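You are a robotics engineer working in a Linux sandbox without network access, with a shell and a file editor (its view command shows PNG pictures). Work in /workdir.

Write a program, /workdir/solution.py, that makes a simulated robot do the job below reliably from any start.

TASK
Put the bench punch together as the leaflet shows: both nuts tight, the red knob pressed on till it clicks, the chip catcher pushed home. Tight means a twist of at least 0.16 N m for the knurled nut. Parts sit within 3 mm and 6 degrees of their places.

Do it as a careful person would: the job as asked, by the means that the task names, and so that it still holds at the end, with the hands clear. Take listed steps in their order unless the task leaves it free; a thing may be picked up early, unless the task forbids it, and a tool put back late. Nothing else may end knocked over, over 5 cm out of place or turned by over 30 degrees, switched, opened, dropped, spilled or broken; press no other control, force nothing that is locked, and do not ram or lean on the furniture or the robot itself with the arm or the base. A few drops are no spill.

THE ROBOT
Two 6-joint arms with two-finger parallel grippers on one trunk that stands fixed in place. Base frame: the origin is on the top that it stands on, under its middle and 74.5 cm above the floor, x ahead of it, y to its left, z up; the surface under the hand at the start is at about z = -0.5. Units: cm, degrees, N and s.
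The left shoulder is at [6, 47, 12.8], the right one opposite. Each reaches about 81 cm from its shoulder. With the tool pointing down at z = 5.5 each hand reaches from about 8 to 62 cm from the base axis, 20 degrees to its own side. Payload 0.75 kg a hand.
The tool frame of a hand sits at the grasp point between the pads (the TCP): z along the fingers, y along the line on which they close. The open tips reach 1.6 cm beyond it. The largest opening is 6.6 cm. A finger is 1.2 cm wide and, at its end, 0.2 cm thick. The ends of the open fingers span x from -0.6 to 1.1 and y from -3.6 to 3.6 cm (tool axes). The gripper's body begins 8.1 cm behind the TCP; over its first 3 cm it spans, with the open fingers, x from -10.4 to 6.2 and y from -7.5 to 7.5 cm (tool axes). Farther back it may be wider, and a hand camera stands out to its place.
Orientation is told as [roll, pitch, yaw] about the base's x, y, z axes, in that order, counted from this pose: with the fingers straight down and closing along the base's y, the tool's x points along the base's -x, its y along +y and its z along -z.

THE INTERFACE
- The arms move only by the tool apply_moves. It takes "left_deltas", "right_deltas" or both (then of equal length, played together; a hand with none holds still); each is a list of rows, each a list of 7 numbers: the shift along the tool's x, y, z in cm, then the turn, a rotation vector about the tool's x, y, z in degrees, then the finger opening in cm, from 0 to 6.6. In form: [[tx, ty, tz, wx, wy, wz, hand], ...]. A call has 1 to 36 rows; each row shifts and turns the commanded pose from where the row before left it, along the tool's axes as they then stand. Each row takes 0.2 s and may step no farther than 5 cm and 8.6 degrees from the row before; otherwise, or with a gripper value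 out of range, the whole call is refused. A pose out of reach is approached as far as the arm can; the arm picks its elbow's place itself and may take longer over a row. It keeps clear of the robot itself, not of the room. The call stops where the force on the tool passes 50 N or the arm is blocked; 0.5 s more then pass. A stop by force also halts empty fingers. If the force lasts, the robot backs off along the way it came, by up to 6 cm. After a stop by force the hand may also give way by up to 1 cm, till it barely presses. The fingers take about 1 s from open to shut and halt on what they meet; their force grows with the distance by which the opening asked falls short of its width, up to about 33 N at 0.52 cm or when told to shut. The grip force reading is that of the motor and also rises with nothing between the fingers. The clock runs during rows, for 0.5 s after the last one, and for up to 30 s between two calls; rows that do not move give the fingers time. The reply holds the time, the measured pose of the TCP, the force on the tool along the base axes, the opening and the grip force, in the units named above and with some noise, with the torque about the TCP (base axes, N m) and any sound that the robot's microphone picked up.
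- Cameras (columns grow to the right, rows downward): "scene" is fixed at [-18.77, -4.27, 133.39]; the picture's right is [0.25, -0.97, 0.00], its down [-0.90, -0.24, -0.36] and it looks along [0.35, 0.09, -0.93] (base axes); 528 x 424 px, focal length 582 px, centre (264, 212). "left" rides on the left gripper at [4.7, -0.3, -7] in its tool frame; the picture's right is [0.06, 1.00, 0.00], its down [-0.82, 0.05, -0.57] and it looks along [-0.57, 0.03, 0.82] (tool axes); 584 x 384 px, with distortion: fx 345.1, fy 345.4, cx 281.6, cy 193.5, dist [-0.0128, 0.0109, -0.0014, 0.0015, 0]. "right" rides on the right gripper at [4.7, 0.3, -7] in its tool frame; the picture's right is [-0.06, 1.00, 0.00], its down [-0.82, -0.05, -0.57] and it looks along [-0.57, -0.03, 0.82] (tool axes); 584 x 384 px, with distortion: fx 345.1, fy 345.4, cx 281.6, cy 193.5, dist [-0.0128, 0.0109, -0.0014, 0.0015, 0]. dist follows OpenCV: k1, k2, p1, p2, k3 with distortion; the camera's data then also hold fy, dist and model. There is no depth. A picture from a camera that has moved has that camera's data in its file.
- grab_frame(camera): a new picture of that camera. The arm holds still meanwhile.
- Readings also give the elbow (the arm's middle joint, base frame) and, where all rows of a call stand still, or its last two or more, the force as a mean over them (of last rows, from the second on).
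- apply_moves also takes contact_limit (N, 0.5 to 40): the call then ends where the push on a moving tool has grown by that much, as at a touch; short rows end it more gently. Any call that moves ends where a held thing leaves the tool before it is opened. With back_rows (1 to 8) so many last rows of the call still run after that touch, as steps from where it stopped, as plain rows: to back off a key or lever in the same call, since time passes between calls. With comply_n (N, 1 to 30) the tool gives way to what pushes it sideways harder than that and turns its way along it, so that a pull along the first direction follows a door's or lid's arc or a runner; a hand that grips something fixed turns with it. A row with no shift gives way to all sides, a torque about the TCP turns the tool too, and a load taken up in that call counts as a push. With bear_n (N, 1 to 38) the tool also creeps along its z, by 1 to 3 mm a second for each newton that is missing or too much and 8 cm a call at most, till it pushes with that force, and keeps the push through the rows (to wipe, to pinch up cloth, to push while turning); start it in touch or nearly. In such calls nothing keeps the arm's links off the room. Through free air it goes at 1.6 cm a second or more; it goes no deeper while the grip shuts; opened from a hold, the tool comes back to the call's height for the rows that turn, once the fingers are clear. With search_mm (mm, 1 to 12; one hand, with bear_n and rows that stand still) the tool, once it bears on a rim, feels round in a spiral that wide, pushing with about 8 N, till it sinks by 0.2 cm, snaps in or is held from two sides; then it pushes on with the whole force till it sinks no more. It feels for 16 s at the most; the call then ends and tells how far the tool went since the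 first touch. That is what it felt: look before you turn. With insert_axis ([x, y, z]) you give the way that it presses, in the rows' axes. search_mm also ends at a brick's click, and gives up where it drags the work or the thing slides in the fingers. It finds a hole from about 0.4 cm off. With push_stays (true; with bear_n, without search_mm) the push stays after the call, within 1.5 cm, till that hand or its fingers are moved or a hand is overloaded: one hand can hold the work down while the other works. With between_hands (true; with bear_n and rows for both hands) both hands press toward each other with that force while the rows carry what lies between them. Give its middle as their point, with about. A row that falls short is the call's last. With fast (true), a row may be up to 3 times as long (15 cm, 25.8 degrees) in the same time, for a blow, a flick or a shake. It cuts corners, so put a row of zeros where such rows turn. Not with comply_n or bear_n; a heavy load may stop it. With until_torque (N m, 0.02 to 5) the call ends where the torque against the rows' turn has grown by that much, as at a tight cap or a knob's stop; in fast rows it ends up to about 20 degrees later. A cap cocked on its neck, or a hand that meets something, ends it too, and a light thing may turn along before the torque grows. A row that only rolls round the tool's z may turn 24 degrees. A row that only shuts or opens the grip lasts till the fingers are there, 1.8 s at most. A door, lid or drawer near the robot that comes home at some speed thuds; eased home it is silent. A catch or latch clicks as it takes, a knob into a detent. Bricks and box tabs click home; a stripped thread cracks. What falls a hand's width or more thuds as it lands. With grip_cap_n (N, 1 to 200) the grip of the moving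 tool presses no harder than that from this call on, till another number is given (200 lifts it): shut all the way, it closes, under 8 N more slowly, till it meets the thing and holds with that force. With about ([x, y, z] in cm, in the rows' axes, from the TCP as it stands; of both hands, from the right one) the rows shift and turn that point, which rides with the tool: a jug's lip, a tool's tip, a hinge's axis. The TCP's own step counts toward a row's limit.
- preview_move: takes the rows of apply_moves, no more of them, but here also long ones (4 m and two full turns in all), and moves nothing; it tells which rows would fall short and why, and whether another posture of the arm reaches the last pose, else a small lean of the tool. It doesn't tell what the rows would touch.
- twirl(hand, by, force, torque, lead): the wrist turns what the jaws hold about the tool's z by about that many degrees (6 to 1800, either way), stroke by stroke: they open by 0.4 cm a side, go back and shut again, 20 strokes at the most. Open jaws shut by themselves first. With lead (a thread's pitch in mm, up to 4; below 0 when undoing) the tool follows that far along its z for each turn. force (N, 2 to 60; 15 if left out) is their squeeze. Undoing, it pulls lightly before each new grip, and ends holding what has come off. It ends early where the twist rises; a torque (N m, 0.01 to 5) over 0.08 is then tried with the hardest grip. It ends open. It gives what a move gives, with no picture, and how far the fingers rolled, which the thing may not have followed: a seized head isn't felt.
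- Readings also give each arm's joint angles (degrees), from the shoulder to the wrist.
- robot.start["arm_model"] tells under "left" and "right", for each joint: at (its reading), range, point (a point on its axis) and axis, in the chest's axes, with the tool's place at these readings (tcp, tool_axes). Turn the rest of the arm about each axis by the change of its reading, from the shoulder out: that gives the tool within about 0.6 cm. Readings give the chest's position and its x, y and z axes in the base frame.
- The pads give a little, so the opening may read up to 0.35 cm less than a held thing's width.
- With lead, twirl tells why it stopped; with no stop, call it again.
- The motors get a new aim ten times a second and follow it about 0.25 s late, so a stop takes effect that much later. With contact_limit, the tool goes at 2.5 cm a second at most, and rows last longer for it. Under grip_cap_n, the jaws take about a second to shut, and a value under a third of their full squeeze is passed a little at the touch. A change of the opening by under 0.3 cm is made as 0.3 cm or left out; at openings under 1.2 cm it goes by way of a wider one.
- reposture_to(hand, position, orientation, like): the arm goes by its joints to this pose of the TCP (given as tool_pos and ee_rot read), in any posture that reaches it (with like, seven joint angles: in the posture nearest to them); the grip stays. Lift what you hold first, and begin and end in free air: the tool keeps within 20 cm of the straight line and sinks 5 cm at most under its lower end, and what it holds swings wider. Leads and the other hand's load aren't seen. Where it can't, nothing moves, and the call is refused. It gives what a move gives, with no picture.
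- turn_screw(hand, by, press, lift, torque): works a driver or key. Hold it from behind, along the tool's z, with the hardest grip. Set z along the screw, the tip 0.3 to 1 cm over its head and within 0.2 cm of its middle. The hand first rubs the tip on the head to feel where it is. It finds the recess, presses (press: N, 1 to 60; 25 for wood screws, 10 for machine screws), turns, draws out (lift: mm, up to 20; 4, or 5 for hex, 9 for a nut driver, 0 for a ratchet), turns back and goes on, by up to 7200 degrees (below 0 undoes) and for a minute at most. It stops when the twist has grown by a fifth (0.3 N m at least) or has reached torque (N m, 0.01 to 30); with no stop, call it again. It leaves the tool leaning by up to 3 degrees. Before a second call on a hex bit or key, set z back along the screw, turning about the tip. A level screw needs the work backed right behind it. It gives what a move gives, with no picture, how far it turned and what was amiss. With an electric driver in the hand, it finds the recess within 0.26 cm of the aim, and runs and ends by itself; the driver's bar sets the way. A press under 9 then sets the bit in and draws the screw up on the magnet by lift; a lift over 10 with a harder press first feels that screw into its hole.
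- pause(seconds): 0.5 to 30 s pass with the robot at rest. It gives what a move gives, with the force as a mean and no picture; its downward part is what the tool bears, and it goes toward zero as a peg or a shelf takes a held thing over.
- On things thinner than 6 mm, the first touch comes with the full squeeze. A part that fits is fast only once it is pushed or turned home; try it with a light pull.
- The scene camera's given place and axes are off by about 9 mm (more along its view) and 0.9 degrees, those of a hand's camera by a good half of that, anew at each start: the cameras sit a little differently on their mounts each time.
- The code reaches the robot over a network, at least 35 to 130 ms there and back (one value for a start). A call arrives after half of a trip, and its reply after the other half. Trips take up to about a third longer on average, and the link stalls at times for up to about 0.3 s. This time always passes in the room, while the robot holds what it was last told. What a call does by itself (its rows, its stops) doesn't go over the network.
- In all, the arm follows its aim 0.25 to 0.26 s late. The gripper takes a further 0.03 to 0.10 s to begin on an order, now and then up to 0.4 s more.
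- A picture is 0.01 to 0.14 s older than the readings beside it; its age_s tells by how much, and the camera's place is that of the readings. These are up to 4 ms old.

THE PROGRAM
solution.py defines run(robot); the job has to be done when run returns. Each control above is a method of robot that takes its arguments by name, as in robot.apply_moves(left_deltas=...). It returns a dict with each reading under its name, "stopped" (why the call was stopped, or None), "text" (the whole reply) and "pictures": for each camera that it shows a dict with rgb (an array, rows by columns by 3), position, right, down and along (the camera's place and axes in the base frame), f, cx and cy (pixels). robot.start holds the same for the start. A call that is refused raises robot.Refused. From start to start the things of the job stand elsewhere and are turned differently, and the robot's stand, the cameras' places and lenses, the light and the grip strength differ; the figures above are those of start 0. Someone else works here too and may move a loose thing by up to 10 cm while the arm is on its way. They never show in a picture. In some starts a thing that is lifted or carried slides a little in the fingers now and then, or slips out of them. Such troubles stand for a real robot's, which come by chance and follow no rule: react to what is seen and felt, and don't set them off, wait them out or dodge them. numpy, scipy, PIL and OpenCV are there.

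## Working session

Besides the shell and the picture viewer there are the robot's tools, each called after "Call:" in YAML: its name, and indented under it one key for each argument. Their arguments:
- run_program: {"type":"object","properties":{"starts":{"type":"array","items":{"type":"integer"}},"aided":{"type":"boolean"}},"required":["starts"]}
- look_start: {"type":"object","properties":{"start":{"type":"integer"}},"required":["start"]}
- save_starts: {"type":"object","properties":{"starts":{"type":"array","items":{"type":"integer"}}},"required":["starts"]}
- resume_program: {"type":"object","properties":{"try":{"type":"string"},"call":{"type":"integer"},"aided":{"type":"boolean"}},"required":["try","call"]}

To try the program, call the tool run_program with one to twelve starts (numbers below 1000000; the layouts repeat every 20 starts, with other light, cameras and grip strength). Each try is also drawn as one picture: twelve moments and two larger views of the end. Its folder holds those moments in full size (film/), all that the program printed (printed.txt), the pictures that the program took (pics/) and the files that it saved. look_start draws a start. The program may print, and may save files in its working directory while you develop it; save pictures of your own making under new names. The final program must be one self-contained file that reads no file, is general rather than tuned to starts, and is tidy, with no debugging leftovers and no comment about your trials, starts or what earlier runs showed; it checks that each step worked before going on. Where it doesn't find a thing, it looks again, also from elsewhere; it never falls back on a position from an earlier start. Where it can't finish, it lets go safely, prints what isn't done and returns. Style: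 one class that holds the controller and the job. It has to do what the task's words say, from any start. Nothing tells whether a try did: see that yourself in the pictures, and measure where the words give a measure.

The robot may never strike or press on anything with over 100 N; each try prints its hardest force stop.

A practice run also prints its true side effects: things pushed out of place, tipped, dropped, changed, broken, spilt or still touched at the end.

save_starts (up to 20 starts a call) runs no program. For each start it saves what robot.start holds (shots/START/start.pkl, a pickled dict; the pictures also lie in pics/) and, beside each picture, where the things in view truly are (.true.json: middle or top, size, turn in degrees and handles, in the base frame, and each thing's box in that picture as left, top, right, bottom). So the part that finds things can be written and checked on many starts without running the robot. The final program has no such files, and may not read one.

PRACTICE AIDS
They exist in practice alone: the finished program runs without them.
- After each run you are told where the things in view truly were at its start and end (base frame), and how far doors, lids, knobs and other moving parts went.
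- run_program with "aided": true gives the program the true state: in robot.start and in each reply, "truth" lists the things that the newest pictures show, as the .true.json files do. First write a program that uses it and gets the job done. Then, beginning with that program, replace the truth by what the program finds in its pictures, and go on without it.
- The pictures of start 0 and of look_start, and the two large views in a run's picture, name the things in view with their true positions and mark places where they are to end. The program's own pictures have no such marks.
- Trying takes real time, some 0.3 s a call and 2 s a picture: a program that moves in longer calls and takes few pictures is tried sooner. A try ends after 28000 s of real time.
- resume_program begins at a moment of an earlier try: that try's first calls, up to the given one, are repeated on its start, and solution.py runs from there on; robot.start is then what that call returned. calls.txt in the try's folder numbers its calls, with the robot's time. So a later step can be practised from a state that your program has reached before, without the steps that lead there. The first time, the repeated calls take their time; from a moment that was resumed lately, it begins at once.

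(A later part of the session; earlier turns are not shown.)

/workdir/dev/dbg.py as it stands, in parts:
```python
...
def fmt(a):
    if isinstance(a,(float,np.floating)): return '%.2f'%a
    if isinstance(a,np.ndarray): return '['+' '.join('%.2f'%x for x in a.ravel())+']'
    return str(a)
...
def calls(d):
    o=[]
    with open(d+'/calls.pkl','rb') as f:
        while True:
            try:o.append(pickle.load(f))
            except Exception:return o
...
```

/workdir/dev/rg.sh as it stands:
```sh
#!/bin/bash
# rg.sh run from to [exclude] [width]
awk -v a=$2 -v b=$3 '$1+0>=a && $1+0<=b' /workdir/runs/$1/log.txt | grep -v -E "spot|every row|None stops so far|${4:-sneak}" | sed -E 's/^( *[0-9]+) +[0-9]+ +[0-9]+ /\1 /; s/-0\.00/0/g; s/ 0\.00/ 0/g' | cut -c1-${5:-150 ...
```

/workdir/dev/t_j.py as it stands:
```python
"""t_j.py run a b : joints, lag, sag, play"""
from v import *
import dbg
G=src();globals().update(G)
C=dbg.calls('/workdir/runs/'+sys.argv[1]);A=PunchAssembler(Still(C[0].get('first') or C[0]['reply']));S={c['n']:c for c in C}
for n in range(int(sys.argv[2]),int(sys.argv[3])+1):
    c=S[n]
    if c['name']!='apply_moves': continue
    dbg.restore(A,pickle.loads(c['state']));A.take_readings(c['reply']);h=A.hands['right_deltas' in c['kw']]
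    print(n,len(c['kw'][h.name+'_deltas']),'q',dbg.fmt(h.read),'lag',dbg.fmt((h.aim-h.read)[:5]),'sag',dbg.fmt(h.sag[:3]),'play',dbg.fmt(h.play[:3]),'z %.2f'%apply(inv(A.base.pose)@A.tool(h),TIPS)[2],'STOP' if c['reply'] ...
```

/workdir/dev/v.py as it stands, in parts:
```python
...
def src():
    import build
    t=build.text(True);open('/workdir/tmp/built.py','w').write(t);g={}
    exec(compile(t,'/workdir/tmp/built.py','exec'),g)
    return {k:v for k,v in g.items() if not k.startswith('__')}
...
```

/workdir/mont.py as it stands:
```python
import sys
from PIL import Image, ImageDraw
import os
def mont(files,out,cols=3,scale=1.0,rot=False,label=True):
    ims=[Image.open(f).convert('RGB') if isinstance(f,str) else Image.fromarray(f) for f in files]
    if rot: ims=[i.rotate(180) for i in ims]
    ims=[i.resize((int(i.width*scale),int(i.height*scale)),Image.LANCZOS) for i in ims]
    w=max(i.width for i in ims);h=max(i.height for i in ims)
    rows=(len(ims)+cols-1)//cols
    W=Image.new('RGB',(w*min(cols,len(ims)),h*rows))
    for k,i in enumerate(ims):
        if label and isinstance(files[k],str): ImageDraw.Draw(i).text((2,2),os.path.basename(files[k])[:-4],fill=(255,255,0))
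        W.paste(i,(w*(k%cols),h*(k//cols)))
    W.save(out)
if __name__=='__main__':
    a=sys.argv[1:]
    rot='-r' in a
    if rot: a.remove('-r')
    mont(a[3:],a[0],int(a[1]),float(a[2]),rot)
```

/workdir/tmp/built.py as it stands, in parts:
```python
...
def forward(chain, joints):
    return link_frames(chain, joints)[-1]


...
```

View /workdir/tmp/a.png

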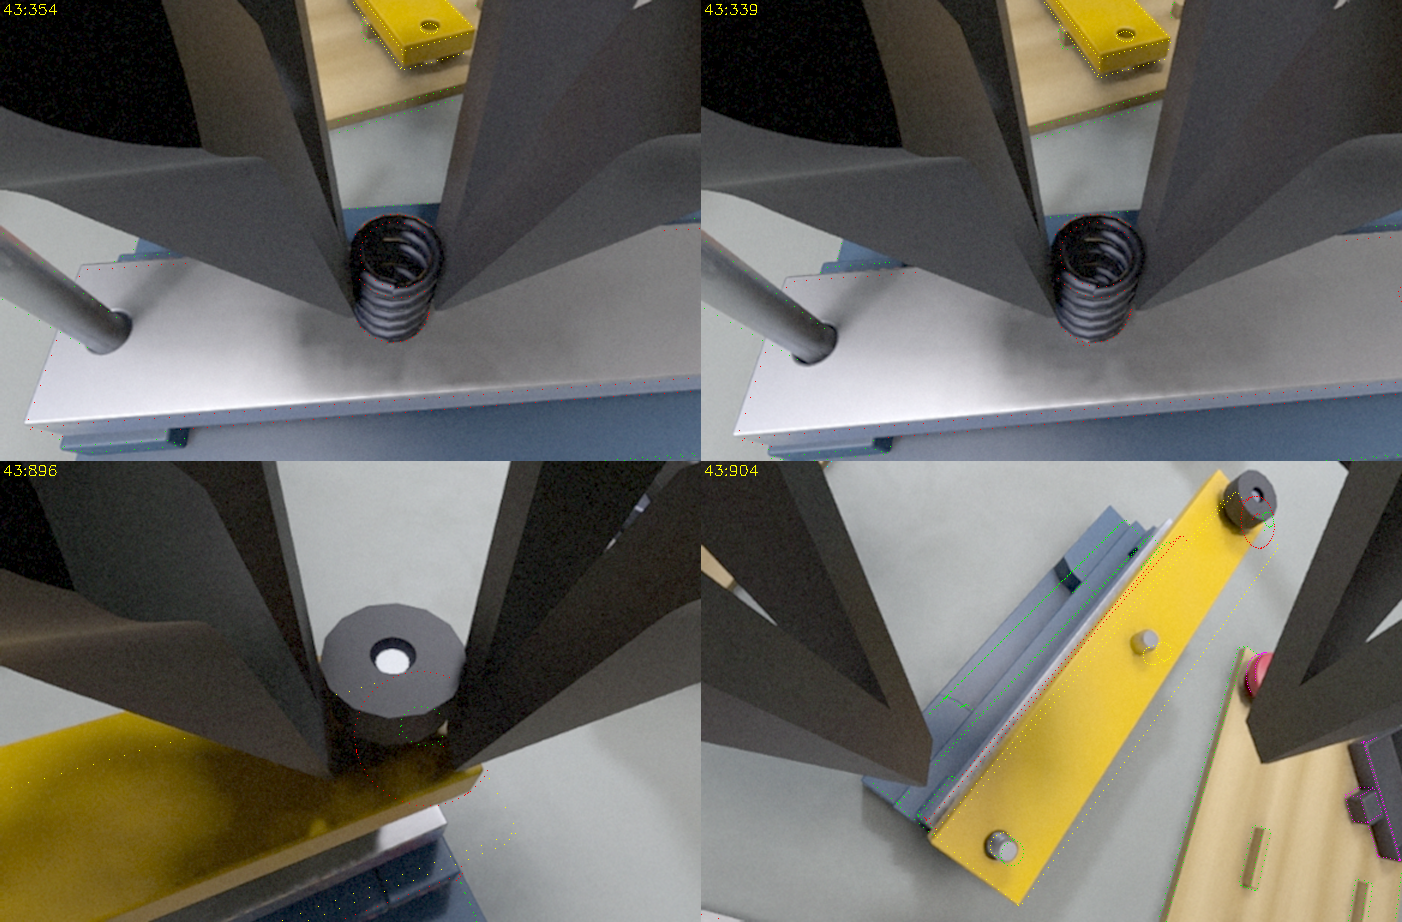

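```bash
cd /workdir && dev/rg.sh 031_start43 756 875 "sneak|  base|twist|gripped" 130; python3 dev/t_j.py 031_start43 866 872
```

```text
 761 inspect nut 2 nut 0.87 15.86 tilt 0.97 [19.68 -26.41 -0.02] [-0.08 0.07 -0.01]
 762 plan nut 0.34 r0:1.5 r0:0.1 [20.45 1.66]
 764   before grip 0.92 83.25 [-0.01 -0.01 0 0.02 0 0]
 771   in hand nut 0.88 78.17 True [-0.02 0.02 0.04 0.42 0.55 -0.01]
 773   in hand nut 0.84 74.35 True [0 0 0 -0.19 -0.01 0]
 777   hover 0 [0.00 0.11 -0.12]
 778   down 0.42 [0 0.12 0.97]
 779   down 0.02 [0 0.12 0.97]
 780   in hand nut 0.91 79.20 True [-0.02 0 0 -0.28 0.78 0]
 780   seen [-0.01 -0.06 -0.27] TRUE [-10.25 -0.04 12.20]t0 y153 base [0.27 0.12 0.01]
 781   bear [0 0 -5.00] [1.80 3.50 7.60] [0.00 0 0]
 783   bear [0.00 0 0] [-1.00 -3.90 -5.00] [-0.02 -0.08 -0.01]
 784   in hand nut 0.91 80.13 True [-0.14 -0.02 0.04 -0.27 0.15 0]
 784   stroke [0.02 -0.20 0.91] TRUE [-10.25 -0.04 12.20]t0 y-9 base [0.27 0.02 0.01]
 786   back [-0.07 0.11 0.19] 0.10
 790   back [0.03 -0.06 -0.09] -0.09
 792   bear [0 0 -5.00] [1.50 2.60 7.70] [0 -0.01 0]
 795   bear [0.00 0 0] [1.80 8.20 2.20] [0.01 -0.01 0.01]
 796   in hand nut 0.95 74.79 True [0 0 0.08 0.21 -0.11 0]
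 796   stroke [0.02 -0.20 0.83] TRUE [-10.25 -0.04 12.10]t0 y24 base [0.27 0.02 0.01]
 798   back [-0.15 -0.05 0.02] 0.09
 802   back [0.04 -0.11 -0.01] -0.12
 804   bear [0 0 -5.00] [-0.80 -3.60 5.00] [0 0 0]
 807   bear [0.00 0 0] [0.90 2.40 0] [0.01 -0.01 0]
 808   in hand nut 0.91 74.46 True [-0.02 0 0.13 0.25 0.26 0]
 808   stroke [0.02 -0.22 0.70] TRUE [-10.15 -0.01 11.90]t0 y59 base [0.17 0.02 0.01]
 810   back [-0.12 -0.10 0.04] 0.09
 814   back [0.00 -0.12 0.13] -0.09
 816   bear [0 0 -5.00] [0.80 3.70 9.60] [0 0 0]
 819   bear [0.00 0 0] [1.40 4.90 3.40] [0.01 -0.01 0.01]
 820   in hand nut 0.92 81.91 True [0.00 -0.01 0.09 -0.10 0.02 0.01]
 820   stroke [0.01 -0.22 0.61] TRUE [-10.15 -0.01 11.80]t0 y92 base [0.17 0.02 0.01]
 822   back [-0.01 -0.11 -0.09] 0.09
 824   bear [0 0 -5.00] [-0.10 0.20 10.70] [-0.02 0.01 -0.01]
 827   bear [0.00 0 0] [-2.30 -4.70 -0.60] [0.01 0 0]
 828   in hand nut 0.90 74.03 True [0.01 -0.02 0.12 0.20 0.39 0.01]
 828   stroke [-0.02 -0.22 0.49] TRUE [-10.15 -0.01 11.70]t0 y124 base [0.17 0.02 0.01]
 830   back [0.00 -0.20 -0.13] 0.07
 834   back [0.07 -0.19 -0.24] -0.08
 838   back [0.18 -0.06 -0.29] -0.08
 840   bear [0 0 -5.00] [-1.50 -2.10 4.90] [0 0 -0.01]
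 843   bear [0.00 0 0] [-1.70 -3.40 -2.40] [0.01 -0.01 0.01]
 844   in hand nut 0.86 66.26 True [0.00 0 0.08 -0.41 -0.65 0.01]
 844   stroke [-0.01 -0.22 0.41] TRUE [-10.15 -0.01 11.60]t0 y158 base [0.17 0.02 0.01]
 846   back [0.05 0.12 -0.19] 0.10
 850   back [0.05 -0.40 -0.23] -0.11
 854   back [0.16 0.10 -0.10] 0.03
 856   bear [0 0 -5.00] [1.00 2.30 9.10] [0 0 0]
 859   bear [0.00 0 0] [4.10 7.80 3.50] [0.01 -0.01 0.01]
 860   in hand nut 0.88 74.27 True [-0.02 0 0.13 -0.14 0.50 0]
 860   stroke [-0.01 -0.24 0.28] TRUE [-10.15 -0.01 11.50]t0 y-167 base [0.17 0.02 0.01]
 862   back [0.06 0.34 -0.06] 0.10
 866   back [-0.02 0.01 -0.20] -0.14
 868   bear [0 0 -5.00] [1.90 1.20 6.00] [0.00 0.01 -0.01]
 869   >> apply_moves stopped in row 4 (right hand): the torque grew by the amount asked; the commanded pose is now the measured o
 870   bear [0 0 -8.00] [-1.10 -6.70 -6.00] [-0.17 -0.36 0.04]
866 6 q [72.55 31.33 64.93 2.39 82.52 -165.95] lag [0.45 -0.25 -1.45 0.27 2.34] sag [0.05 -1.09 -1.18] play [0.27 0.75 0.40] z 11.21 
867 2 q [72.59 31.54 64.75 2.34 82.71 -165.90] lag [0.40 -0.45 -1.27 0.32 2.15] sag [0.18 -1.00 -1.85] play [0.27 0.75 0.40] z 11.12 
868 6 q [72.59 31.63 64.61 2.36 82.84 -165.60] lag [0.14 -0.08 -0.77 0.20 2.14] sag [0.13 -1.20 -1.67] play [0.00 0.75 0.40] z 11.11 
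869 36 q [72.57 31.56 64.72 2.48 82.70 -138.01] lag [0.16 -0.02 -0.89 0.09 2.28] sag [0.13 -1.20 -1.67] play [0.00 0.75 0.40] z 11.11 STOP
870 6 q [72.61 31.71 64.41 2.54 84.20 -139.23] lag [0.09 0.37 -0.35 0.17 0.78] sag [0.13 -1.20 -1.67] play [0.00 0.75 -0.27] z 11.14 
871 1 q [72.61 31.81 64.25 2.53 84.41 -139.22] lag [0.09 0.27 -0.19 0.18 0.57] sag [0.13 -1.20 -1.67] play [0.00 0.75 -0.27] z 11.14 
872 1 q [72.61 31.79 64.28 2.53 84.38 -138.82] lag [0.09 0.29 -0.22 0.18 0.60] sag [0.13 -1.20 -1.67] play [0.00 0.75 -0.27] z 11.14 
```

```bash
cd /workdir/dev && cat > t_sag.py <<'E'
import dbg,sys,pickle,numpy as np
C=dbg.calls('/workdir/runs/'+sys.argv[1]);a,b=int(sys.argv[2]),int(sys.argv[3]);thr=float(sys.argv[4]);last=[np.zeros(6)]*2
for p,c in zip(C[1:],C[2:]):
    S=pickle.loads(c['state'])
    for i in (0,1):
        s=S['hands'][i]['sag']
        if np.abs(s-last[i]).max()>thr:
            if a<=p['n']<=b: print(p['n'],'LR'[i],len(list(p['kw'].values())[0]),dbg.fmt(s),np.round(S['hands'][i]['read']))
            last[i]=s
E
python3 t_sag.py 031_start43 700 900 0.5; python3 t_j.py 031_start43 840 852
```

```text
703 R 5 [0.44 -1.06 -1.60 0.03 1.37 -1.18] [57. 37. 55.  2. 87.  1.]
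705 R 6 [0.23 -0.57 -2.39 -0.04 1.85 -1.07] [57. 36. 57.  2. 86.  1.]
718 R 2 [0.27 -0.59 -1.47 -0.12 1.68 -1.26] [57. 37. 60.  2. 81.  1.]
719 R 8 [0.33 -0.32 -2.28 -0.22 1.72 -1.24] [57. 36. 57.  2. 86.  1.]
722 R 15 [0.22 -0.88 -1.48 -0.03 1.28 -1.10] [61. 25. 74.  2. 75. 64.]
724 R 24 [1.70 2.52 -4.43 -0.95 1.41 -0.11] [-14. -26. 108.   3.  89.  63.]
725 L 12 [0.04 -0.93 -0.24 0.54 0.02 -0.42] [-14.  11.  98.  -8.  88.  67.]
727 L 21 [0.05 -1.35 0.52 0.59 -0.52 -0.15] [-32.  32.  62.   6.  94. 145.]
729 L 23 [-0.54 -0.22 -0.46 1.10 0.20 -0.96] [ 11. -23. 106.   5.  88.  88.]
730 L 17 [0.01 -0.70 -0.06 1.03 -0.29 -1.08] [-35.   8. 115.  -5.  51.  63.]
733 L 6 [0.15 -0.60 -0.20 0.71 0.10 -0.20] [-35.  10. 117.  -6.  46.  62.]
734 L 6 [0.21 -0.69 -0.28 1.07 0.20 -0.74] [-35.  11. 117.  -6.  45.  64.]
739 L 33 [0.24 -1.45 0.25 0.52 -0.59 -0.49] [-68.  36.  53.  13.  83. -50.]
744 L 6 [0.10 -1.44 -0.27 0.52 0.01 -0.60] [-68.  35.  58.  12.  79. -50.]
751 L 7 [0.20 -0.78 0.15 0.45 -0.51 -0.47] [-69.  34.  59.  13.  79. -51.]
754 L 16 [0.08 0.00 0.50 0.30 -0.64 0.03] [-48.  17.  74. -15.  88.  35.]
756 L 20 [-0.92 -0.10 -0.44 1.23 -0.02 -1.06] [ 11. -21. 106.   4.  88.  36.]
757 R 18 [-0.49 -0.69 -1.89 -0.78 2.81 -0.53] [ 48.   7. 117.  21.  69. 119.]
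760 R 13 [-2.29 -1.10 -1.43 2.86 2.66 -6.27] [ 74. -29. 153. -11.  36. 107.]
762 R 19 [2.05 1.79 -4.39 -1.07 1.20 0.77] [-17. -25. 108.   6.  91.  82.]
763 R 28 [-1.01 -1.12 -1.17 -0.06 2.02 -2.90] [ 58.  -7. 134.   2.  50.  -3.]
765 R 4 [-1.50 -0.44 -1.24 0.09 2.27 -2.88] [ 55.  -9. 138.   3.  48.  -6.]
766 R 6 [-1.41 -1.15 -1.57 -0.06 2.71 -2.62] [ 55.  -6. 139.   3.  46.  -6.]
770 R 12 [-1.29 -0.36 -1.66 0.24 2.21 -2.76] [ 55. -12. 137.   3.  54.  -6.]
772 R 21 [0.18 -0.95 -1.34 0.30 1.30 -1.19] [71. 31. 60.  3. 88. -1.]
774 R 4 [0.23 -0.68 -1.87 0.31 1.70 -1.38] [72. 30. 62.  2. 86.  2.]
776 R 6 [0.08 -1.12 -0.94 0.56 1.40 -1.69] [72. 31. 62.  2. 85.  1.]
777 R 6 [0.12 -1.11 -1.56 0.49 2.40 -1.16] [73. 31. 64.  3. 83.  0.]
785 R 2 [0.16 -0.58 -1.23 0.60 1.38 -1.30] [ 72.  30.  65.   2.  84. 161.]
788 R 6 [0.05 -0.94 -1.76 0.30 2.10 -1.32] [  72.   31.   62.    2.   85. -166.]
797 R 2 [0.22 -0.77 -1.04 0.22 1.86 -1.33] [ 73.  32.  63.   2.  84. 161.]
801 R 6 [0.02 -1.12 -1.73 0.38 2.24 -1.27] [  73.   31.   63.    2.   84. -167.]
814 R 6 [0.22 -1.22 -1.10 0.34 1.50 -1.11] [  73.   31.   63.    2.   84. -166.]
821 R 2 [0.27 -0.61 -1.27 0.30 1.79 -1.08] [ 73.  31.  64.   2.  84. 161.]
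831 R 4 [0.06 -0.81 -2.06 0.15 2.07 -1.59] [  72.   31.   63.    3.   85. -167.]
832 R 6 [0.12 -0.76 -1.55 0.24 2.28 -1.46] [  72.   31.   63.    2.   84. -166.]
834 R 6 [0.21 -1.32 -1.37 0.45 1.62 -1.23] [  73.   32.   64.    2.   84. -166.]
835 R 4 [0.03 -0.76 -2.05 0.33 2.01 -1.66] [  73.   30.   63.    3.   85. -166.]
836 R 6 [0.02 -0.69 -2.13 0.28 2.52 -1.57] [  73.   31.   63.    2.   84. -166.]
845 R 2 [0.20 -0.86 -1.57 0.19 2.38 -1.37] [ 73.  32.  64.   2.  84. 161.]
850 R 6 [0.18 -1.18 -2.04 0.40 1.84 -1.35] [  73.   32.   64.    2.   84. -166.]
851 R 4 [-0.04 -0.51 -2.54 0.30 2.44 -1.51] [  73.   30.   63.    3.   84. -166.]
853 R 6 [0.12 -1.18 -2.03 0.30 2.12 -1.59] [  73.   32.   63.    2.   84. -165.]
854 R 6 [0.18 -1.23 -1.44 0.40 1.90 -1.77] [  73.   32.   63.    2.   84. -165.]
861 R 2 [0.16 -0.62 -1.61 0.27 2.16 -1.64] [ 73.  32.  64.   2.  83. 161.]
866 R 6 [0.18 -1.00 -1.85 0.17 2.44 -1.09] [  73.   31.   65.    2.   83. -166.]
882 R 2 [0.26 -0.27 -0.38 -0.00 0.14 0.49] [  72.   32.   63.    3.   87. -135.]
888 R 2 [0.37 -0.25 -0.12 0.65 0.01 0.35] [  73.   31.   66.    1.   82. -167.]
897 R 2 [-0.16 0.64 0.26 -0.09 0.10 1.25] [  73.   31.   66.    2.   81. -165.]
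898 R 8 [-0.14 -0.04 -0.25 0.02 0.12 1.26] [  73.   31.   62.    2.   87. -165.]
899 R 6 [-0.20 -1.34 2.01 0.15 -1.66 0.89] [  62.   41.   44.   23.   94. -170.]
840 6 q [72.74 31.73 63.75 2.00 83.80 -165.77] lag [0.01 0.09 -1.26 0.21 2.10] sag [-0.03 -1.14 -1.96] play [0.00 0.75 0.40] z 11.47 
841 36 q [72.57 31.91 63.64 2.35 83.87 151.91] lag [0.18 -0.09 -1.16 -0.15 2.03] sag [-0.03 -1.14 -1.96] play [0.00 0.75 0.40] z 11.36 
842 1 q [72.59 31.90 63.66 2.33 83.87 160.73] lag [0.16 -0.08 -1.17 -0.12 2.04] sag [-0.03 -1.14 -1.96] play [0.00 0.75 0.40] z 11.36 
843 6 q [72.58 31.87 63.69 2.32 83.85 161.12] lag [-0.01 -1.11 -1.99 0.29 2.05] sag [-0.03 -1.14 -1.96] play [-0.19 -0.31 -0.39] z 11.37 
845 2 q [72.56 31.93 63.65 2.33 83.51 161.08] lag [0.01 -1.17 -1.95 0.29 2.39] sag [-0.03 -1.14 -1.96] play [-0.19 -0.31 -0.39] z 11.34 
846 15 q [72.54 31.93 63.65 2.34 83.41 -165.92] lag [0.03 -1.17 -1.95 0.28 2.49] sag [0.20 -0.86 -1.57] play [-0.19 -0.31 -0.39] z 11.34 
847 4 q [72.53 31.11 63.06 2.31 85.15 -166.25] lag [-0.25 -1.80 -2.26 0.64 2.20] sag [0.20 -0.86 -1.57] play [-0.27 -0.75 -0.40] z 12.37 
848 6 q [72.55 31.22 63.26 2.71 84.34 -166.41] lag [-0.26 -0.38 -1.45 0.24 1.94] sag [0.02 -1.05 -1.86] play [-0.27 0.75 0.40] z 12.18 
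849 6 q [72.53 31.14 63.73 2.00 83.61 -166.29] lag [0.36 -0.19 -1.49 0.29 2.14] sag [0.01 -1.13 -1.85] play [0.27 0.75 0.40] z 12.01 
850 6 q [72.59 31.68 64.13 2.00 83.89 -165.71] lag [0.45 -0.43 -1.64 0.30 1.74] sag [0.09 -0.94 -1.89] play [0.27 0.75 0.40] z 11.32 
851 4 q [72.58 30.26 63.26 2.76 84.27 -166.39] lag [-0.31 -1.26 -2.94 0.40 2.54] sag [0.18 -1.18 -2.04] play [-0.27 -0.75 -0.40] z 13.04 
852 6 q [72.48 31.43 63.24 2.59 84.49 -166.45] lag [-0.22 -0.05 -2.10 0.05 2.31] sag [-0.04 -0.51 -2.54] play [-0.27 0.75 0.40] z 12.00 
```

```bash
cd /workdir/dev && cat > t_x.py <<'E'
from v import *
import dbg
G=src();globals().update(G)
for run in sys.argv[1:]:
    C=dbg.calls('/workdir/runs/'+run);last=[np.zeros(3)]*2;print(run)
    for p,c in zip(C[1:],C[2:]):
        S=pickle.loads(c['state'])
        for i in (0,1):
            h=S['hands'][i]
            if p['name']!='apply_moves' or ['left_deltas','right_deltas'][i] not in p['kw'] or np.abs(h['aim']-h['read']-h['play']-h['sag']).max()>1e-6 and c['name']!='apply_moves': continue
            hp=pickle.loads(p['state'])['hands'][i]
            if np.abs(h['sag']-hp['sag']).max()==0: continue
            x=(forward(h['chain'],h['read']+h['sag'])-forward(h['chain'],h['read']))[:3,3]
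            if norm(x-last[i])>1.0:
                print('  ',p['n'],'LR'[i],len(list(p['kw'].values())[0]),dbg.fmt(x),np.round(hp['read']),np.round(h['read']));last[i]=x
E
python3 t_x.py 031_start42 031_start43 031_start44 031_start45 030_start0 030_start1
```

```text
031_start42
   120 L 6 [-0.10 -0.18 1.21] [-83.  35.  71. -12.  26.  11.] [-82.  43.  77. -27.  12.  26.]
   151 L 21 [-0.08 0.24 0.16] [-73.  47.  49.  15.  97. -35.] [-31.   7. 103.  12.  86. -50.]
   170 L 6 [-0.14 -0.03 1.32] [-63.  30.  63.  -2.  87.  10.] [-63.  30.  64.  -2.  86.  10.]
   212 L 7 [-0.23 -0.04 0.29] [-64.  36.  53.   0.  96.   9.] [-75.  20.  76.  15.  97.   3.]
031_start43
   236 L 12 [0.41 0.33 1.37] [-21.  32.  84.   3.  66. -77.] [-21.  30.  82.   3.  72. -77.]
   240 L 5 [-0.20 -0.09 0.64] [-85.  19.  88.   6.  71.   4.] [-85.  24.  94.   6.  61.   4.]
   266 R 12 [-0.23 0.35 1.67] [84. 44. 64.  1. 71. -7.] [84. 42. 62.  1. 76. -6.]
   281 R 6 [0.20 -0.18 0.83] [61. 32. 61.  4. 84. 79.] [61. 32. 61.  4. 84. 78.]
   426 R 2 [0.59 -0.62 -0.19] [ 73.  -1. 136.   3.  44.  -3.] [ 73.  -1. 136.   3.  44.  -3.]
   434 R 22 [1.28 -0.03 0.58] [ 65.   1. 123.   0.  67. -88.] [-16. -25. 107.   4.  90. -91.]
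   456 R 6 [0.21 0.01 0.71] [65. 35. 65.  4. 79. -7.] [65. 35. 65.  4. 79. -7.]
   579 R 6 [-0.59 0.10 1.38] [65. 35. 65.  5. 80. -7.] [65. 35. 65.  4. 80. -7.]
   604 R 25 [0.33 0.11 0.87] [ 61.  45.  39.   2. 105. -86.] [ 13.  -2. 129.  28.  56. -35.]
   621 R 20 [-0.55 0.44 1.44] [ 30.   6. 114.   2.  58.  -0.] [57. 37. 61.  1. 82.  1.]
   639 R 20 [0.65 0.26 0.64] [ 62.  10. 106.   3.  72. 123.] [-14. -25. 107.   3.  89.  88.]
   649 R 18 [-0.78 0.31 1.39] [ 56.  -3. 120.   3.  62.  -6.] [65. 33. 58.  3. 89. -6.]
   676 R 26 [0.69 0.36 1.67] [ 61.  46.  38.   1. 106. -85.] [  14.   20.   92.    2.   76. -127.]
   690 R 24 [-0.40 0.27 1.63] [ 19.   7. 107.   2.  65.   3.] [57. 37. 52.  1. 91.  0.]
   724 R 24 [1.37 0.12 1.30] [61. 25. 74.  2. 75. 64.] [-14. -26. 108.   3.  89.  63.]
   737 L 12 [0.75 0.27 0.85] [-35.  12. 117.  -6.  45.  64.] [-36.   7. 114.  -5.  52.  62.]
   754 L 16 [0.16 0.07 -0.29] [-74.  18.  67.   6.  88. -51.] [-48.  17.  74. -15.  88.  35.]
   760 R 13 [0.39 -0.14 0.85] [ 48.   7. 117.  21.  69. 119.] [ 74. -29. 153. -11.  36. 107.]
   762 R 19 [1.25 0.20 1.59] [ 74. -29. 153. -11.  36. 107.] [-17. -25. 108.   6.  91.  82.]
   765 R 4 [0.57 -0.25 0.69] [ 58.  -7. 134.   2.  50.  -3.] [ 55.  -9. 138.   3.  48.  -6.]
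   772 R 21 [-0.27 0.05 1.56] [ 55. -12. 137.   3.  54.  -6.] [71. 31. 60.  3. 88. -1.]
   882 R 2 [-0.19 0.16 0.43] [  72.   32.   64.    3.   87. -135.] [  72.   32.   63.    3.   87. -135.]
   897 R 2 [0.12 -0.20 -0.71] [  72.   31.   66.    2.   81. -164.] [  73.   31.   66.    2.   81. -165.]
   903 R 10 [0.05 -0.39 0.34] [  65.    4.  107.   11.   34. -115.] [  49.    7.   96.   12.   42. -158.]
031_start44
   150 L 12 [0.23 0.16 1.02] [-31.  48.  59.  10. 102. -82.] [-31.  46.  57.  10. 107. -81.]
   304 R 6 [-0.38 0.43 0.85] [61. 26. 70. -4. 84.  8.] [61. 26. 71. -4. 84.  9.]
   456 L 16 [-0.10 -0.06 0.03] [-77.  23.  60.   2.  91. -44.] [-53.  21.  68. -20.  91.  39.]
   515 R 2 [-0.91 0.31 -0.20] [ 53.  29.  68.  -3.  84. 159.] [ 53.  29.  68.  -3.  85. 158.]
   517 R 4 [-0.64 0.41 0.84] [  53.   29.   69.   -3.   84. -168.] [  53.   29.   68.   -4.   85. -168.]
   564 R 2 [-0.08 -0.21 -0.62] [  53.   29.   68.   -3.   84. -132.] [  54.   29.   68.   -3.   84. -132.]
   570 R 2 [-0.04 0.10 0.36] [  53.   29.   69.   -3.   83. -169.] [  53.   29.   69.   -3.   83. -169.]
   703 R 2 [-0.09 0.07 -0.68] [  77.   26.   73.   -3.   83. -142.] [  77.   26.   73.   -3.   83. -142.]
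   711 R 6 [-0.12 0.04 0.57] [  77.   25.   74.   -3.   82. -168.] [  77.   25.   75.   -3.   81. -168.]
   739 L 21 [-0.19 -0.41 1.05] [-78.  17. 104.  18.  75. -39.] [ -67.   22.   92.    1.   75. -119.]
   741 L 23 [0.01 -0.01 -0.11] [ -67.   22.   92.    1.   75. -119.] [ 11. -22. 104.   1.  89. -87.]
   742 L 31 [-0.30 -0.70 0.88] [ 11. -22. 104.   1.  89. -87.] [-64.   7. 118.   4.  46.  -0.]
   798 L 3 [-0.28 0.12 1.49] [-70.  35.  53.   2.  82.  -1.] [-70.  30.  58.   2.  78.   4.]
   812 L 16 [-0.32 -0.10 0.37] [-66.  37.  47.   1.  91.  87.] [-67.   8. 102.  19.  83. 147.]
031_start45
   148 L 4 [-0.22 -0.48 1.42] [-76.  48.  63. -51.  44.  73.] [-76.  50.  65. -56.  41.  79.]
   155 L 12 [-0.01 -0.52 2.42] [-77.  55.  56. -55.  41.  76.] [-77.  51.  56. -51.  44.  71.]
   158 L 13 [-0.05 -0.43 0.66] [-62.   3. 101. -22. 108. -32.] [-61.  16. 116. -22.  83. -24.]
   209 L 3 [0.20 -0.24 1.85] [-70.  35.  53.  -2.  93. -72.] [-71.  36.  52.  -2.  93. -75.]
   228 L 27 [0.17 -0.10 0.78] [-81.  22.  70.  -1.  84. -71.] [ -49.    4.  110.  -62.   34. -146.]
   306 R 6 [0.32 0.15 0.94] [72. 22. 83.  1. 74. -5.] [73. 23. 83.  1. 73. -6.]
   579 L 25 [0.22 -0.32 1.90] [-42.   8. 111.  -1.  62.  55.] [-71.  36.  53.  -2.  92. 105.]
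   592 L 8 [0.03 -0.03 0.93] [-71.  34.  56.  -1.  89. 105.] [-60.  26.  52.  -2.  97.  90.]
   596 L 23 [0.38 -0.10 -0.20] [-82.  11.  79.  19.  90.   8.] [ 14. -24. 105.  -2.  91.   8.]
   601 R 17 [0.01 0.04 1.94] [ 62. -27. 147.  -0.  53.  93.] [-13. -21. 106.   1.  91.  89.]
   608 R 2 [0.65 0.14 1.17] [ 51. -14. 148.   1.  46.   5.] [ 51. -14. 148.   1.  46.   5.]
   645 R 2 [0.88 0.16 2.14] [  58.   36.   55.    0.   89. -168.] [  58.   36.   55.    1.   89. -168.]
   734 R 4 [0.02 -0.00 0.20] [  58.   38.   51.   -0.   93. -168.] [  57.   33.   55.    1.   90. -169.]
   1001 L 16 [-0.25 -0.53 0.74] [-52.  -0. 127. -25.  57.  28.] [-83.  11. 111.  15.  76. -45.]
   1026 L 6 [-0.35 -0.06 2.14] [-70.  32.  53.  -1.  88.  -1.] [-70.  32.  57.  -1.  85.  -1.]
   1033 L 13 [-0.47 0.01 1.10] [-70.  33.  57.  -2.  85.  -1.] [-70.  32.  49.  -2.  92.  -1.]
   1038 L 14 [-0.07 0.16 0.16] [-66.  30.  57.  -2.  89.  84.] [-54.   0. 111.  16.  83. 141.]
   1067 L 6 [-0.37 -0.48 0.92] [-62.  11. 114. -10.  44.  28.] [-62.  11. 114. -11.  43.  29.]
   1094 L 2 [-0.40 -1.02 1.84] [-66.  23. 101. -13.  41.  27.] [-66.  23. 101. -13.  41.  27.]
   1095 L 7 [-0.36 -0.30 0.82] [-66.  23. 101. -13.  41.  27.] [-65.  18. 101. -12.  45.  26.]
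   1096 L 26 [0.28 0.10 0.02] [-65.  18. 101. -12.  45.  26.] [ 12. -24. 106.  -3.  91.  27.]
030_start0
   96 R 6 [-0.01 0.20 0.99] [ 59.  51.  40.   6.  80. 144.] [ 59.  51.  41.   6.  79. 143.]
   138 R 6 [0.00 -0.15 -0.04] [ 60.   4. 123.   1.  53.  -3.] [ 60.   4. 124.   1.  52.  -3.]
   198 L 4 [-0.05 -0.02 1.23] [-59.  25.  70.   1.  86. -61.] [-58.  26.  69.   1.  87. -61.]
   217 L 26 [-0.19 0.12 0.13] [-70.  10.  87.   2.  79. -70.] [ -35.   -3.  119.  -61.   37. -142.]
   237 R 6 [0.36 0.02 1.10] [61. 41. 55.  2. 63. -4.] [61. 41. 57.  3. 61. -5.]
   248 R 2 [0.21 -0.38 -0.40] [61. 41. 57.  3. 60. -6.] [61. 42. 57.  3. 60. -5.]
   270 R 11 [0.33 -0.15 0.76] [61. 43. 55.  4. 61.  0.] [61. 42. 49.  3. 69.  1.]
   314 R 2 [0.10 -0.57 -0.41] [69. 42. 55. -0. 75.  3.] [69. 42. 54. -0. 75.  3.]
   315 R 8 [0.21 -0.15 0.64] [69. 42. 54. -0. 75.  3.] [69. 40. 53. -1. 79.  3.]
   353 R 2 [0.16 -0.43 -0.53] [70. 24. 94. -8. 21. 10.] [70. 24. 94. -8. 21. 10.]
   374 R 4 [0.20 -0.29 0.48] [70. 40. 52. -3. 77.  7.] [70. 40. 55. -2. 74.  6.]
   478 L 3 [-0.04 -0.11 1.15] [-58.  25.  71.   1.  87. -59.] [-58.  26.  69.   1.  87. -61.]
   564 L 2 [-0.21 -0.05 -0.01] [-49.  38.  52.   1.  91. 160.] [-49.  38.  52.   1.  91. 160.]
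   675 L 21 [1.34 0.07 0.02] [ -37.    7.  108.  -56.   26. -153.] [ 14. -24. 106.  -0.  92. -88.]
   697 R 19 [-0.28 0.69 1.51] [  73.   16.  101.  -11.   68. -148.] [  86.   30.   87.  -10.   47. -150.]
   822 R 2 [-0.25 -0.03 0.03] [ 74.  41.  48.   2.  91. 148.] [ 74.  40.  48.   2.  91. 148.]
   844 L 16 [-0.12 -0.43 0.37] [ 14. -24. 106.  -0.  92. -88.] [ -30.   13.  111.  -15.   73. -139.]
   937 L 2 [-0.10 -1.06 1.25] [-50.  16. 113. -18.  38.  51.] [-50.  16. 113. -17.  39.  50.]
   940 L 6 [-0.13 -0.39 0.34] [-49.  11. 113. -17.  43.  50.] [-52.   1. 108.   0.  67.  27.]
030_start1
   258 L 12 [0.20 0.47 0.91] [-14.  38.  77.  -4.  89.  66.] [-14.  36.  74.  -4.  95.  66.]
   408 R 6 [0.16 -0.44 1.01] [63. 35. 60.  1. 83. -7.] [63. 36. 61.  1. 82. -7.]
   458 R 23 [0.06 -0.46 -0.14] [  62.    5.  117.   -0.   65. -105.] [ 68.  -2. 128.   0.  51.  -7.]
   469 R 4 [0.24 -0.56 0.85] [ 79.  47.  33.   0.  98. -99.] [ 78.  44.  38.   0.  95. -99.]
   519 R 2 [-0.32 -0.27 0.01] [ 83.  -6. 137.   1.  46.  -4.] [ 84.  -7. 137.   1.  46.  -4.]
```

```bash
cd /workdir/dev && python3 - <<'E'
from v import *
import dbg
G=src();globals().update(G)
for run in '031_start42 031_start43 031_start44 031_start45 030_start0 030_start1 030_start7 030_start9'.split():
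    C=dbg.calls('/workdir/runs/'+run);D=[[],[]]
    for p,c in zip(C[1:70],C[2:]):
        S=pickle.loads(c['state'])
        for i in (0,1):
            h=S['hands'][i]
            if p['name']!='apply_moves' or ['left_deltas','right_deltas'][i] not in p['kw']: continue
            r=norm((forward(h['chain'],h['read'])[:3,3]-h['chain'].shoulder)[:2]);D[i].append(np.r_[r,h['sag']])
    for d in D:
        d=np.array(d);A=np.c_[np.ones(len(d)),(d[:,0]-45)/20];k=np.linalg.lstsq(A,d[:,1:],rcond=None)[0]
        print(run,dbg.fmt(k[0]),dbg.fmt(k[1,1:3]),dbg.fmt((d[:,1:]-A@k).std(0)))
E
```

```text
031_start42 [0.05 -0.37 -0.19 -0.10 -0.01 0.02] [-0.60 0.23] [0.24 0.30 0.21 0.50 0.20 0.42]
031_start42 [-0.03 -0.26 0.02 -0.06 -0.17 -0.08] [-0.74 0.45] [0.36 0.30 0.36 0.51 0.24 0.49]
031_start43 [-0.09 -0.30 -0.01 0.27 0.05 -0.16] [-0.67 0.76] [0.25 0.33 0.42 0.50 0.25 0.35]
031_start43 [-0.05 -0.16 -0.19 -0.01 0.03 0.14] [-0.65 0.43] [0.35 0.32 0.21 0.61 0.24 0.48]
031_start44 [-0.04 0.09 -0.37 0.09 0.05 -0.13] [-0.70 0.40] [0.38 0.27 0.23 0.70 0.23 0.55]
031_start44 [-0.13 -0.28 -0.03 0.12 -0.25 0.04] [-0.43 0.08] [0.26 0.28 0.25 0.60 0.25 0.39]
031_start45 [0.08 -0.15 0.00 -0.19 -0.28 0.09] [-0.58 0.19] [0.28 0.30 0.24 0.54 0.19 0.38]
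031_start45 [-0.13 -0.00 -0.27 0.37 -0.01 -0.14] [-0.45 0.11] [0.43 0.30 0.30 0.58 0.24 0.51]
030_start0 [0.04 -0.46 0.23 -0.16 -0.16 -0.05] [-0.78 0.51] [0.17 0.34 0.19 0.40 0.15 0.33]
030_start0 [0.03 -0.05 -0.18 -0.15 -0.02 0.10] [-0.60 0.27] [0.34 0.35 0.24 0.51 0.28 0.39]
030_start1 [0.11 -0.26 -0.08 -0.05 -0.08 0.08] [-0.54 0.17] [0.27 0.28 0.18 0.57 0.20 0.39]
030_start1 [0.03 -0.14 -0.10 -0.00 -0.26 0.06] [-0.77 0.44] [0.28 0.28 0.25 0.58 0.17 0.49]
030_start7 [0.16 -0.12 -0.25 -0.25 0.04 0.11] [-0.68 0.28] [0.37 0.29 0.15 0.59 0.13 0.49]
030_start7 [0.07 -0.25 -0.03 -0.03 -0.07 0.03] [-0.70 0.43] [0.24 0.26 0.23 0.48 0.20 0.32]
030_start9 [-0.05 -0.05 -0.33 0.29 0.05 -0.23] [-0.62 0.37] [0.33 0.30 0.26 0.65 0.16 0.51]
030_start9 [0.10 -0.23 -0.14 -0.08 0.00 0.11] [-0.66 0.32] [0.29 0.29 0.31 0.51 0.29 0.41]
```

```bash
cd /workdir && for r in runs/01[2-9]* runs/02* runs/03*; do [ -f $r/log.txt ] && grep -E "  bound" $r/log.txt | sed -E 's/[][]//g' | awk -v r=${r#runs/} '{if($17=="TRUE"||NF==16) s=s sprintf(" %d:%.1f/%.1f",$1,$7,$10); else s=s sprintf(" %d:r%.1f",$1,$7)} END{if(s) print r,s}'; done; dev/rg.sh 031_start43 268 304 "sneak|  base|in hand" 130
```

```text
019_start35  692:r0.9
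030_start0  495:1.2/1.4
030_start1  442:1.3/1.4
030_start7  191:6.1/6.4 488:1.5/1.4 492:1.5/1.3
030_start9  159:6.2/6.2
031_start42  176:4.7/6.2 181:6.2/6.2 186:6.2/6.3 190:6.2/6.3 195:6.2/6.2 200:6.2/6.3 205:6.1/6.3
031_start43  293:6.1/6.4 298:6.1/4.8 303:6.2/4.8
031_start44  168:0.3/0.3 172:0.3/0.4 176:0.3/0.4 180:0.3/0.4 185:0.3/0.3 189:0.3/0.4 193:0.3/0.3
 274   hover 0 [-0.03 0.03 0.39 -0.03 0.05 0.42]
 275   down 6.63 [-0.05 0.14 7.36 -0.05 0.20 7.49]
 276   seen [-0.04 0.09 -0.10 -0.04 0.21 0.11] TRUE [-0.25 0.12 12.90]t3 y-19 base [0.39 0.19 0.01]
 281   hover 1 [-0.20 0.01 0.49 -0.20 0.15 0.45]
 282   down 6.63 [-0.20 0.08 7.49 -0.21 0.30 7.44]
 283   seen [-0.22 0.09 -0.08 -0.22 0.35 0.17] TRUE [-0.38 0.19 12.90]t3 y-18 base [0.40 0.20 0.01]
 288   hover 2 [0.10 -0.11 0.33 0.10 -0.14 0.34]
 289   down 6.63 [0.11 -0.02 6.63 0.11 0.05 6.70]
 290   seen [0.07 -0.06 -0.82 0.07 -0.01 -0.72] TRUE [-0.09 -0.03 12.10]t2 y-19 base [0.36 0.16 0.01]
 291   slide [0.06 -0.03 6.17 0.06 0.09 6.30]
 292   slide [0.05 -0.03 6.17 0.05 0.09 6.30]
 293   bound [0.06 -0.02 6.10 0.06 0.10 6.41] [0.06 0.04 6.25 0.57 -0.87 0.37] TRUE [-0.13 0.06 11.70]t3 y-19 base [0.38 0.17 0.01
 296   slide [0.08 -0.03 5.78 0.08 0.11 5.76]
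 297   slide [0.11 -0.02 5.45 0.11 0.12 5.50]
 298   bound [0.15 -0.06 6.10 0.11 0.05 4.83] [0.13 0 5.46 0.20 3.57 0.30] TRUE [0.00 0 10.90]t5 y-19 base [0.38 0.15 0.01]
 301   slide [0.16 -0.06 5.49 0.16 0.01 5.50]
 302   slide [0.14 -0.06 5.43 0.14 0.03 5.52]
 303   bound [0.18 -0.06 6.19 0.13 0.01 4.77] [0.15 -0.03 5.48 0.05 4.00 0.18] TRUE [0.00 0 10.90]t5 y-19 base [0.35 0.13 0.01]
```

```bash
cd /workdir && cat > dev/t_att.py <<'E'
import sys,re
for r in sys.argv[1:]:
    n=0;o=[];t0=0
    for l in open(r+'/log.txt'):
        w=l.split()
        if ' hover ' in l: n+=1
        if len(w)>4 and w[3]=='DONE': o.append('%s:%d(%ds)'%(w[5][:3],n,int(w[1])-t0));n=0;t0=int(w[1])
    print(r[5:],*o)
E
python3 dev/t_att.py runs/03[01]*; for s in 43 44 45; do echo; grep -E "seen" runs/031_start$s/log.txt | grep -E " (7\.[0-9]0)\]t" | sed -E 's/ +/ /g' | cut -d' ' -f2,6-20 | cut -c1-95 | tail -14; done
```

```text
030_start0 bus:4(278s) bus:1(101s) gui:1(87s) spr:0(137s) spr:0(226s) pin:1(65s) pin:1(66s) bar:2(89s) nut:1(354s) nut:1(349s) kno:1(82s) cat:0(123s)
030_start1 bus:1(319s) bus:3(174s) gui:2(81s) spr:0(55s) spr:0(74s) pin:1(63s) pin:1(77s) bar:1(67s)
030_start7 bus:1(225s) bus:1(71s) gui:1(122s) spr:0(74s) spr:0(307s) pin:2(83s) pin:1(70s) bar:1(76s) nut:1(881s) nut:1(266s) kno:1(85s) cat:0(180s)
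030_start9 bus:1(233s) bus:1(57s) gui:1(79s) spr:0(89s) spr:0(162s) pin:1(84s)
031_start42 bus:1(208s) bus:2(131s)
031_start43 bus:1(242s) bus:1(61s) gui:3(205s) spr:30(550s) spr:1(67s) pin:2(87s) pin:3(98s) bar:1(72s)
031_start44 bus:3(226s) bus:1(61s) gui:1(153s) spr:2(74s) spr:1(58s) pin:2(86s) pin:10(182s) bar:1(68s) nut:1(263s) nut:1(273s) kno:6(155s) cat:0(134s)
031_start45 bus:1(190s) bus:1(196s) gui:1(82s) spr:1(67s) spr:22(379s) pin:1(70s) pin:5(120s) bar:1(72s) nut:1(337s) nut:1(385s) kno:1(88s) cat:0(142s)

515 [-0.05 0.63 0.18] TRUE [-4.25 0.64 7.60]t1 y-122 base [0.49 0.07 0.01]
522 [-0.10 0.06 0.19] TRUE [-4.21 0.24 7.60]t1 y-122 base [0.47 0.07 0.01]
529 [0.06 0.16 0.17] TRUE [-4.11 0.27 7.60]t1 y-122 base [0.47 0.07 0.01]
561 [0.14 0.06 -0.19] TRUE [-4.08 0.17 7.20]t1 y-122 base [0.49 0.07 0.01]
568 [0.01 0.18 0.18] TRUE [-4.11 0.27 7.60]t2 y-122 base [0.50 0.07 0.01]
575 [-0.02 0.32 0.22] TRUE [-4.15 0.36 7.60]t2 y-122 base [0.48 0.08 0.01]
582 [-0.01 0.28 0.17] TRUE [-4.15 0.36 7.60]t2 y-122 base [0.48 0.08 0.01]
589 [-0.10 0.33 0.20] TRUE [-4.27 0.43 7.60]t2 y-122 base [0.46 0.08 0.01]
597 [0.12 0.04 -0.23] TRUE [-4.08 0.17 7.20]t2 y-122 base [0.50 0.06 0.01]
628 [-0.06 0.17 -0.34] TRUE [-4.05 0.06 7.20]t0 y-123 [3.98 0.13 7.20]t0 y174 base [0.29 0.22
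668 [0.08 0.02 -0.71] TRUE [-4.08 0.17 7.90]t1 y98 base [0.45 0.07 0.01]
702 [0.13 0.15 0.13] TRUE [4.17 0.22 8.80]t1 y155 [-4.05 0.04 7.20]t0 y98 base [0.23 0.21
709 [0.20 0.25 0.13] TRUE [4.14 0.30 8.80]t1 y155 [-4.05 0.04 7.20]t0 y98 base [0.28 0.21
716 [-0.10 -0.09 -0.92] TRUE [3.92 0.03 7.70]t1 y155 [-4.05 0.03 7.20]t0 y98 base [0.22 0.18

243 [0.08 -0.11 0.07] TRUE [-3.92 -0.12 7.60]t1 y-22 base [-0.17 -0.35 -0.12]
250 [-0.01 -0.06 -0.29] TRUE [-4.05 -0.07 7.20]t1 y-21 base [-0.14 -0.33 -0.12]
279 [-0.13 -0.02 -0.34] TRUE [3.93 -0.19 7.20]t1 y-10 [-4.05 -0.06 7.20]t0 y-21 base [-0.10 -0.
321 [-0.01 -0.01 -0.78] TRUE [-3.96 -0.02 7.90]t0 y130 base [-0.13 -0.38 -0.12]
355 [-0.05 -0.24 0.14] TRUE [-4.05 -0.06 7.20]t0 y128 [4.23 -0.41 8.80]t1 y-83 base [0.02 -0.47
362 [0.01 -0.19 0.08] TRUE [-4.05 -0.06 7.20]t0 y128 [4.19 -0.32 8.80]t1 y-84 base [0.04 -0.46
369 [-0.09 0.05 0.13] TRUE [-4.05 -0.06 7.20]t0 y128 [4.16 -0.22 8.80]t2 y-84 base [0.03 -0.47
376 [0.08 -0.20 0.08] TRUE [-4.05 -0.06 7.20]t0 y128 [4.32 -0.37 8.80]t0 y-84 base [0.02 -0.44
383 [-0.09 -0.29 0.10] TRUE [-4.05 -0.06 7.20]t0 y128 [4.14 -0.44 8.80]t0 y-84 base [0.05 -0.47
390 [0.00 -0.23 0.09] TRUE [-4.05 -0.06 7.20]t0 y128 [4.23 -0.40 8.80]t1 y-85 base [0.03 -0.46
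397 [0.10 -0.17 0.05] TRUE [-4.05 -0.06 7.20]t0 y128 [4.32 -0.37 8.80]t0 y-85 base [0.02 -0.44
404 [-0.04 -0.25 0.07] TRUE [-4.05 -0.06 7.20]t0 y128 [4.23 -0.40 8.80]t0 y-85 base [0.02 -0.47
411 [0.04 -0.24 -0.00] TRUE [-4.05 -0.06 7.20]t0 y128 [4.32 -0.37 8.80]t1 y-85 base [0.02 -0.43
419 [-0.20 0.01 -0.96] TRUE [-4.05 -0.06 7.20]t0 y128 [4.03 -0.16 7.80]t0 y-85 base [-0.01 -0.4

410 [0.02 -0.46 0.16] TRUE [4.08 -0.54 7.60]t0 y-17 [-4.12 -0.16 7.20]t0 y-111 base [-0.14 0.01
417 [0.01 -0.24 0.13] TRUE [4.09 -0.34 7.50]t1 y-17 [-4.12 -0.16 7.20]t0 y-111 base [-0.15 -0.0
424 [-0.08 -0.18 0.14] TRUE [3.99 -0.33 7.60]t0 y-17 [-4.12 -0.16 7.20]t0 y-111 base [-0.14 -0.
431 [0.07 -0.49 0.14] TRUE [4.17 -0.64 7.60]t0 y-18 [-4.12 -0.16 7.20]t0 y-111 base [-0.15 0.00
438 [-0.11 -0.39 0.11] TRUE [3.98 -0.53 7.50]t1 y-18 [-4.12 -0.16 7.20]t0 y-111 base [-0.15 -0.
445 [-0.10 -0.40 0.15] TRUE [3.98 -0.53 7.60]t0 y-18 [-4.12 -0.16 7.20]t0 y-111 base [-0.15 -0.
452 [-0.01 -0.36 0.13] TRUE [4.08 -0.54 7.60]t0 y-18 [-4.12 -0.16 7.20]t0 y-111 base [-0.17 -0.
460 [-0.14 -0.06 -0.27] TRUE [3.89 -0.23 7.20]t1 y-18 [-4.12 -0.26 7.20]t0 y-111 base [-0.12 -0
493 [-0.04 0.05 -0.78] TRUE [-4.01 -0.06 7.80]t0 y125 base [-0.24 -0.00 0.23]
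527 [-0.11 -0.34 0.12] TRUE [-4.02 -0.16 7.10]t0 y124 [3.98 -0.44 8.70]t2 y-47 base [-0.20 0.01
534 [-0.20 -0.32 0.13] TRUE [-4.02 -0.16 7.10]t0 y124 [3.88 -0.53 8.70]t1 y-47 base [-0.20 -0.0
541 [-0.11 -0.35 0.18] TRUE [-4.02 -0.16 7.10]t0 y124 [3.98 -0.54 8.70]t1 y-47 base [-0.17 -0.0
548 [-0.05 -0.33 0.17] TRUE [-4.02 -0.17 7.10]t0 y124 [4.08 -0.54 8.70]t1 y-47 base [-0.16 -0.0
555 [-0.04 0.06 -0.73] TRUE [-4.02 -0.17 7.10]t0 y124 [4.00 -0.13 7.70]t1 y-48 base [-0.16 -0.0
```

```bash
cd /workdir && grep -l search_mm dev/*.py tmp/*.py 2>/dev/null; grep -l -i -E "spiral|felt|first touch" runs/*/log.txt runs/*/printed.txt runs/*/calls.txt 2>/dev/null | head; grep -l search_mm runs/*/calls.txt | head; dev/rg.sh 031_start45 404 462 "sneak|  base|in hand" 60 | paste - - - | cut -c1-150; python3 dev/t_j.py 031_start45 426 431
```

```text
dev/x_aid.py
runs/009_start13/log.txt
runs/013_start33/log.txt
 408   hover 2 [0.16 -0.15 0.37]	 409   down -0.35 [0.05 -0.49 0.59]	 410   seen [0.02 -0.46 0.16] TRUE [4.08 -0.54 7.60]t0 y-17 
 415   hover 3 [0.06 0.13 0.30]	 416   down -0.35 [-0.01 -0.24 0.60]	 417   seen [0.01 -0.24 0.13] TRUE [4.09 -0.34 7.50]t1 y-17 
 422   hover 4 [0.04 0.13 0.31]	 423   down -0.35 [-0.07 -0.20 0.58]	 424   seen [-0.08 -0.18 0.14] TRUE [3.99 -0.33 7.60]t0 y-17
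 429   hover 5 [0.20 -0.16 0.35]	 430   down -0.35 [0.08 -0.47 0.56]	 431   seen [0.07 -0.49 0.14] TRUE [4.17 -0.64 7.60]t0 y-18 
 436   hover 6 [-0.11 0.06 0.51]	 437   down -0.35 [-0.10 -0.41 0.58]	 438   seen [-0.11 -0.39 0.11] TRUE [3.98 -0.53 7.50]t1 y-18
 443   hover 7 [0.01 -0.07 0.14]	 444   down -0.35 [-0.09 -0.41 0.59]	 445   seen [-0.10 -0.40 0.15] TRUE [3.98 -0.53 7.60]t0 y-18
 450   hover 8 [0.13 0.03 0.45]	 451   down -0.35 [-0.03 -0.34 0.58]	 452   seen [-0.01 -0.36 0.13] TRUE [4.08 -0.54 7.60]t0 y-18
 457   hover 9 [-0.05 0.06 0.38]	 458   down -0.35 [-0.11 -0.06 0.20]	 459   down -0.75 [-0.13 -0.08 0.19]
 460   seen [-0.14 -0.06 -0.27] TRUE [3.89 -0.23 7.20]t1 y-1		
426 4 q [73.04 23.26 82.02 0.08 75.03 -4.19] lag [-1.00 0.29 -1.92 -0.22 1.26] sag [-0.64 -0.54 -1.08] play [-0.27 0.75 -0.40] z 8.78 
427 6 q [73.09 23.82 81.92 0.35 74.99 -4.80] lag [-0.49 0.11 -0.86 0.06 0.54] sag [-0.73 -0.46 -1.52] play [0.27 0.75 0.40] z 8.38 
428 6 q [73.12 23.85 82.46 0.42 73.72 -4.90] lag [-0.44 0.16 -0.66 0.26 0.54] sag [-0.76 -0.64 -1.26] play [0.27 0.75 0.40] z 8.07 
429 6 q [73.27 24.00 83.19 1.16 72.82 -5.57] lag [-0.47 0.23 -0.86 -0.16 0.96] sag [-0.71 -0.59 -1.06] play [0.27 0.75 0.40] z 7.59 
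430 16 q [73.30 23.96 83.73 1.06 71.19 -5.54] lag [-0.51 0.97 -0.23 -0.06 0.70] sag [-0.74 -0.52 -1.26] play [0.26 0.75 0.40] z 7.34 
```

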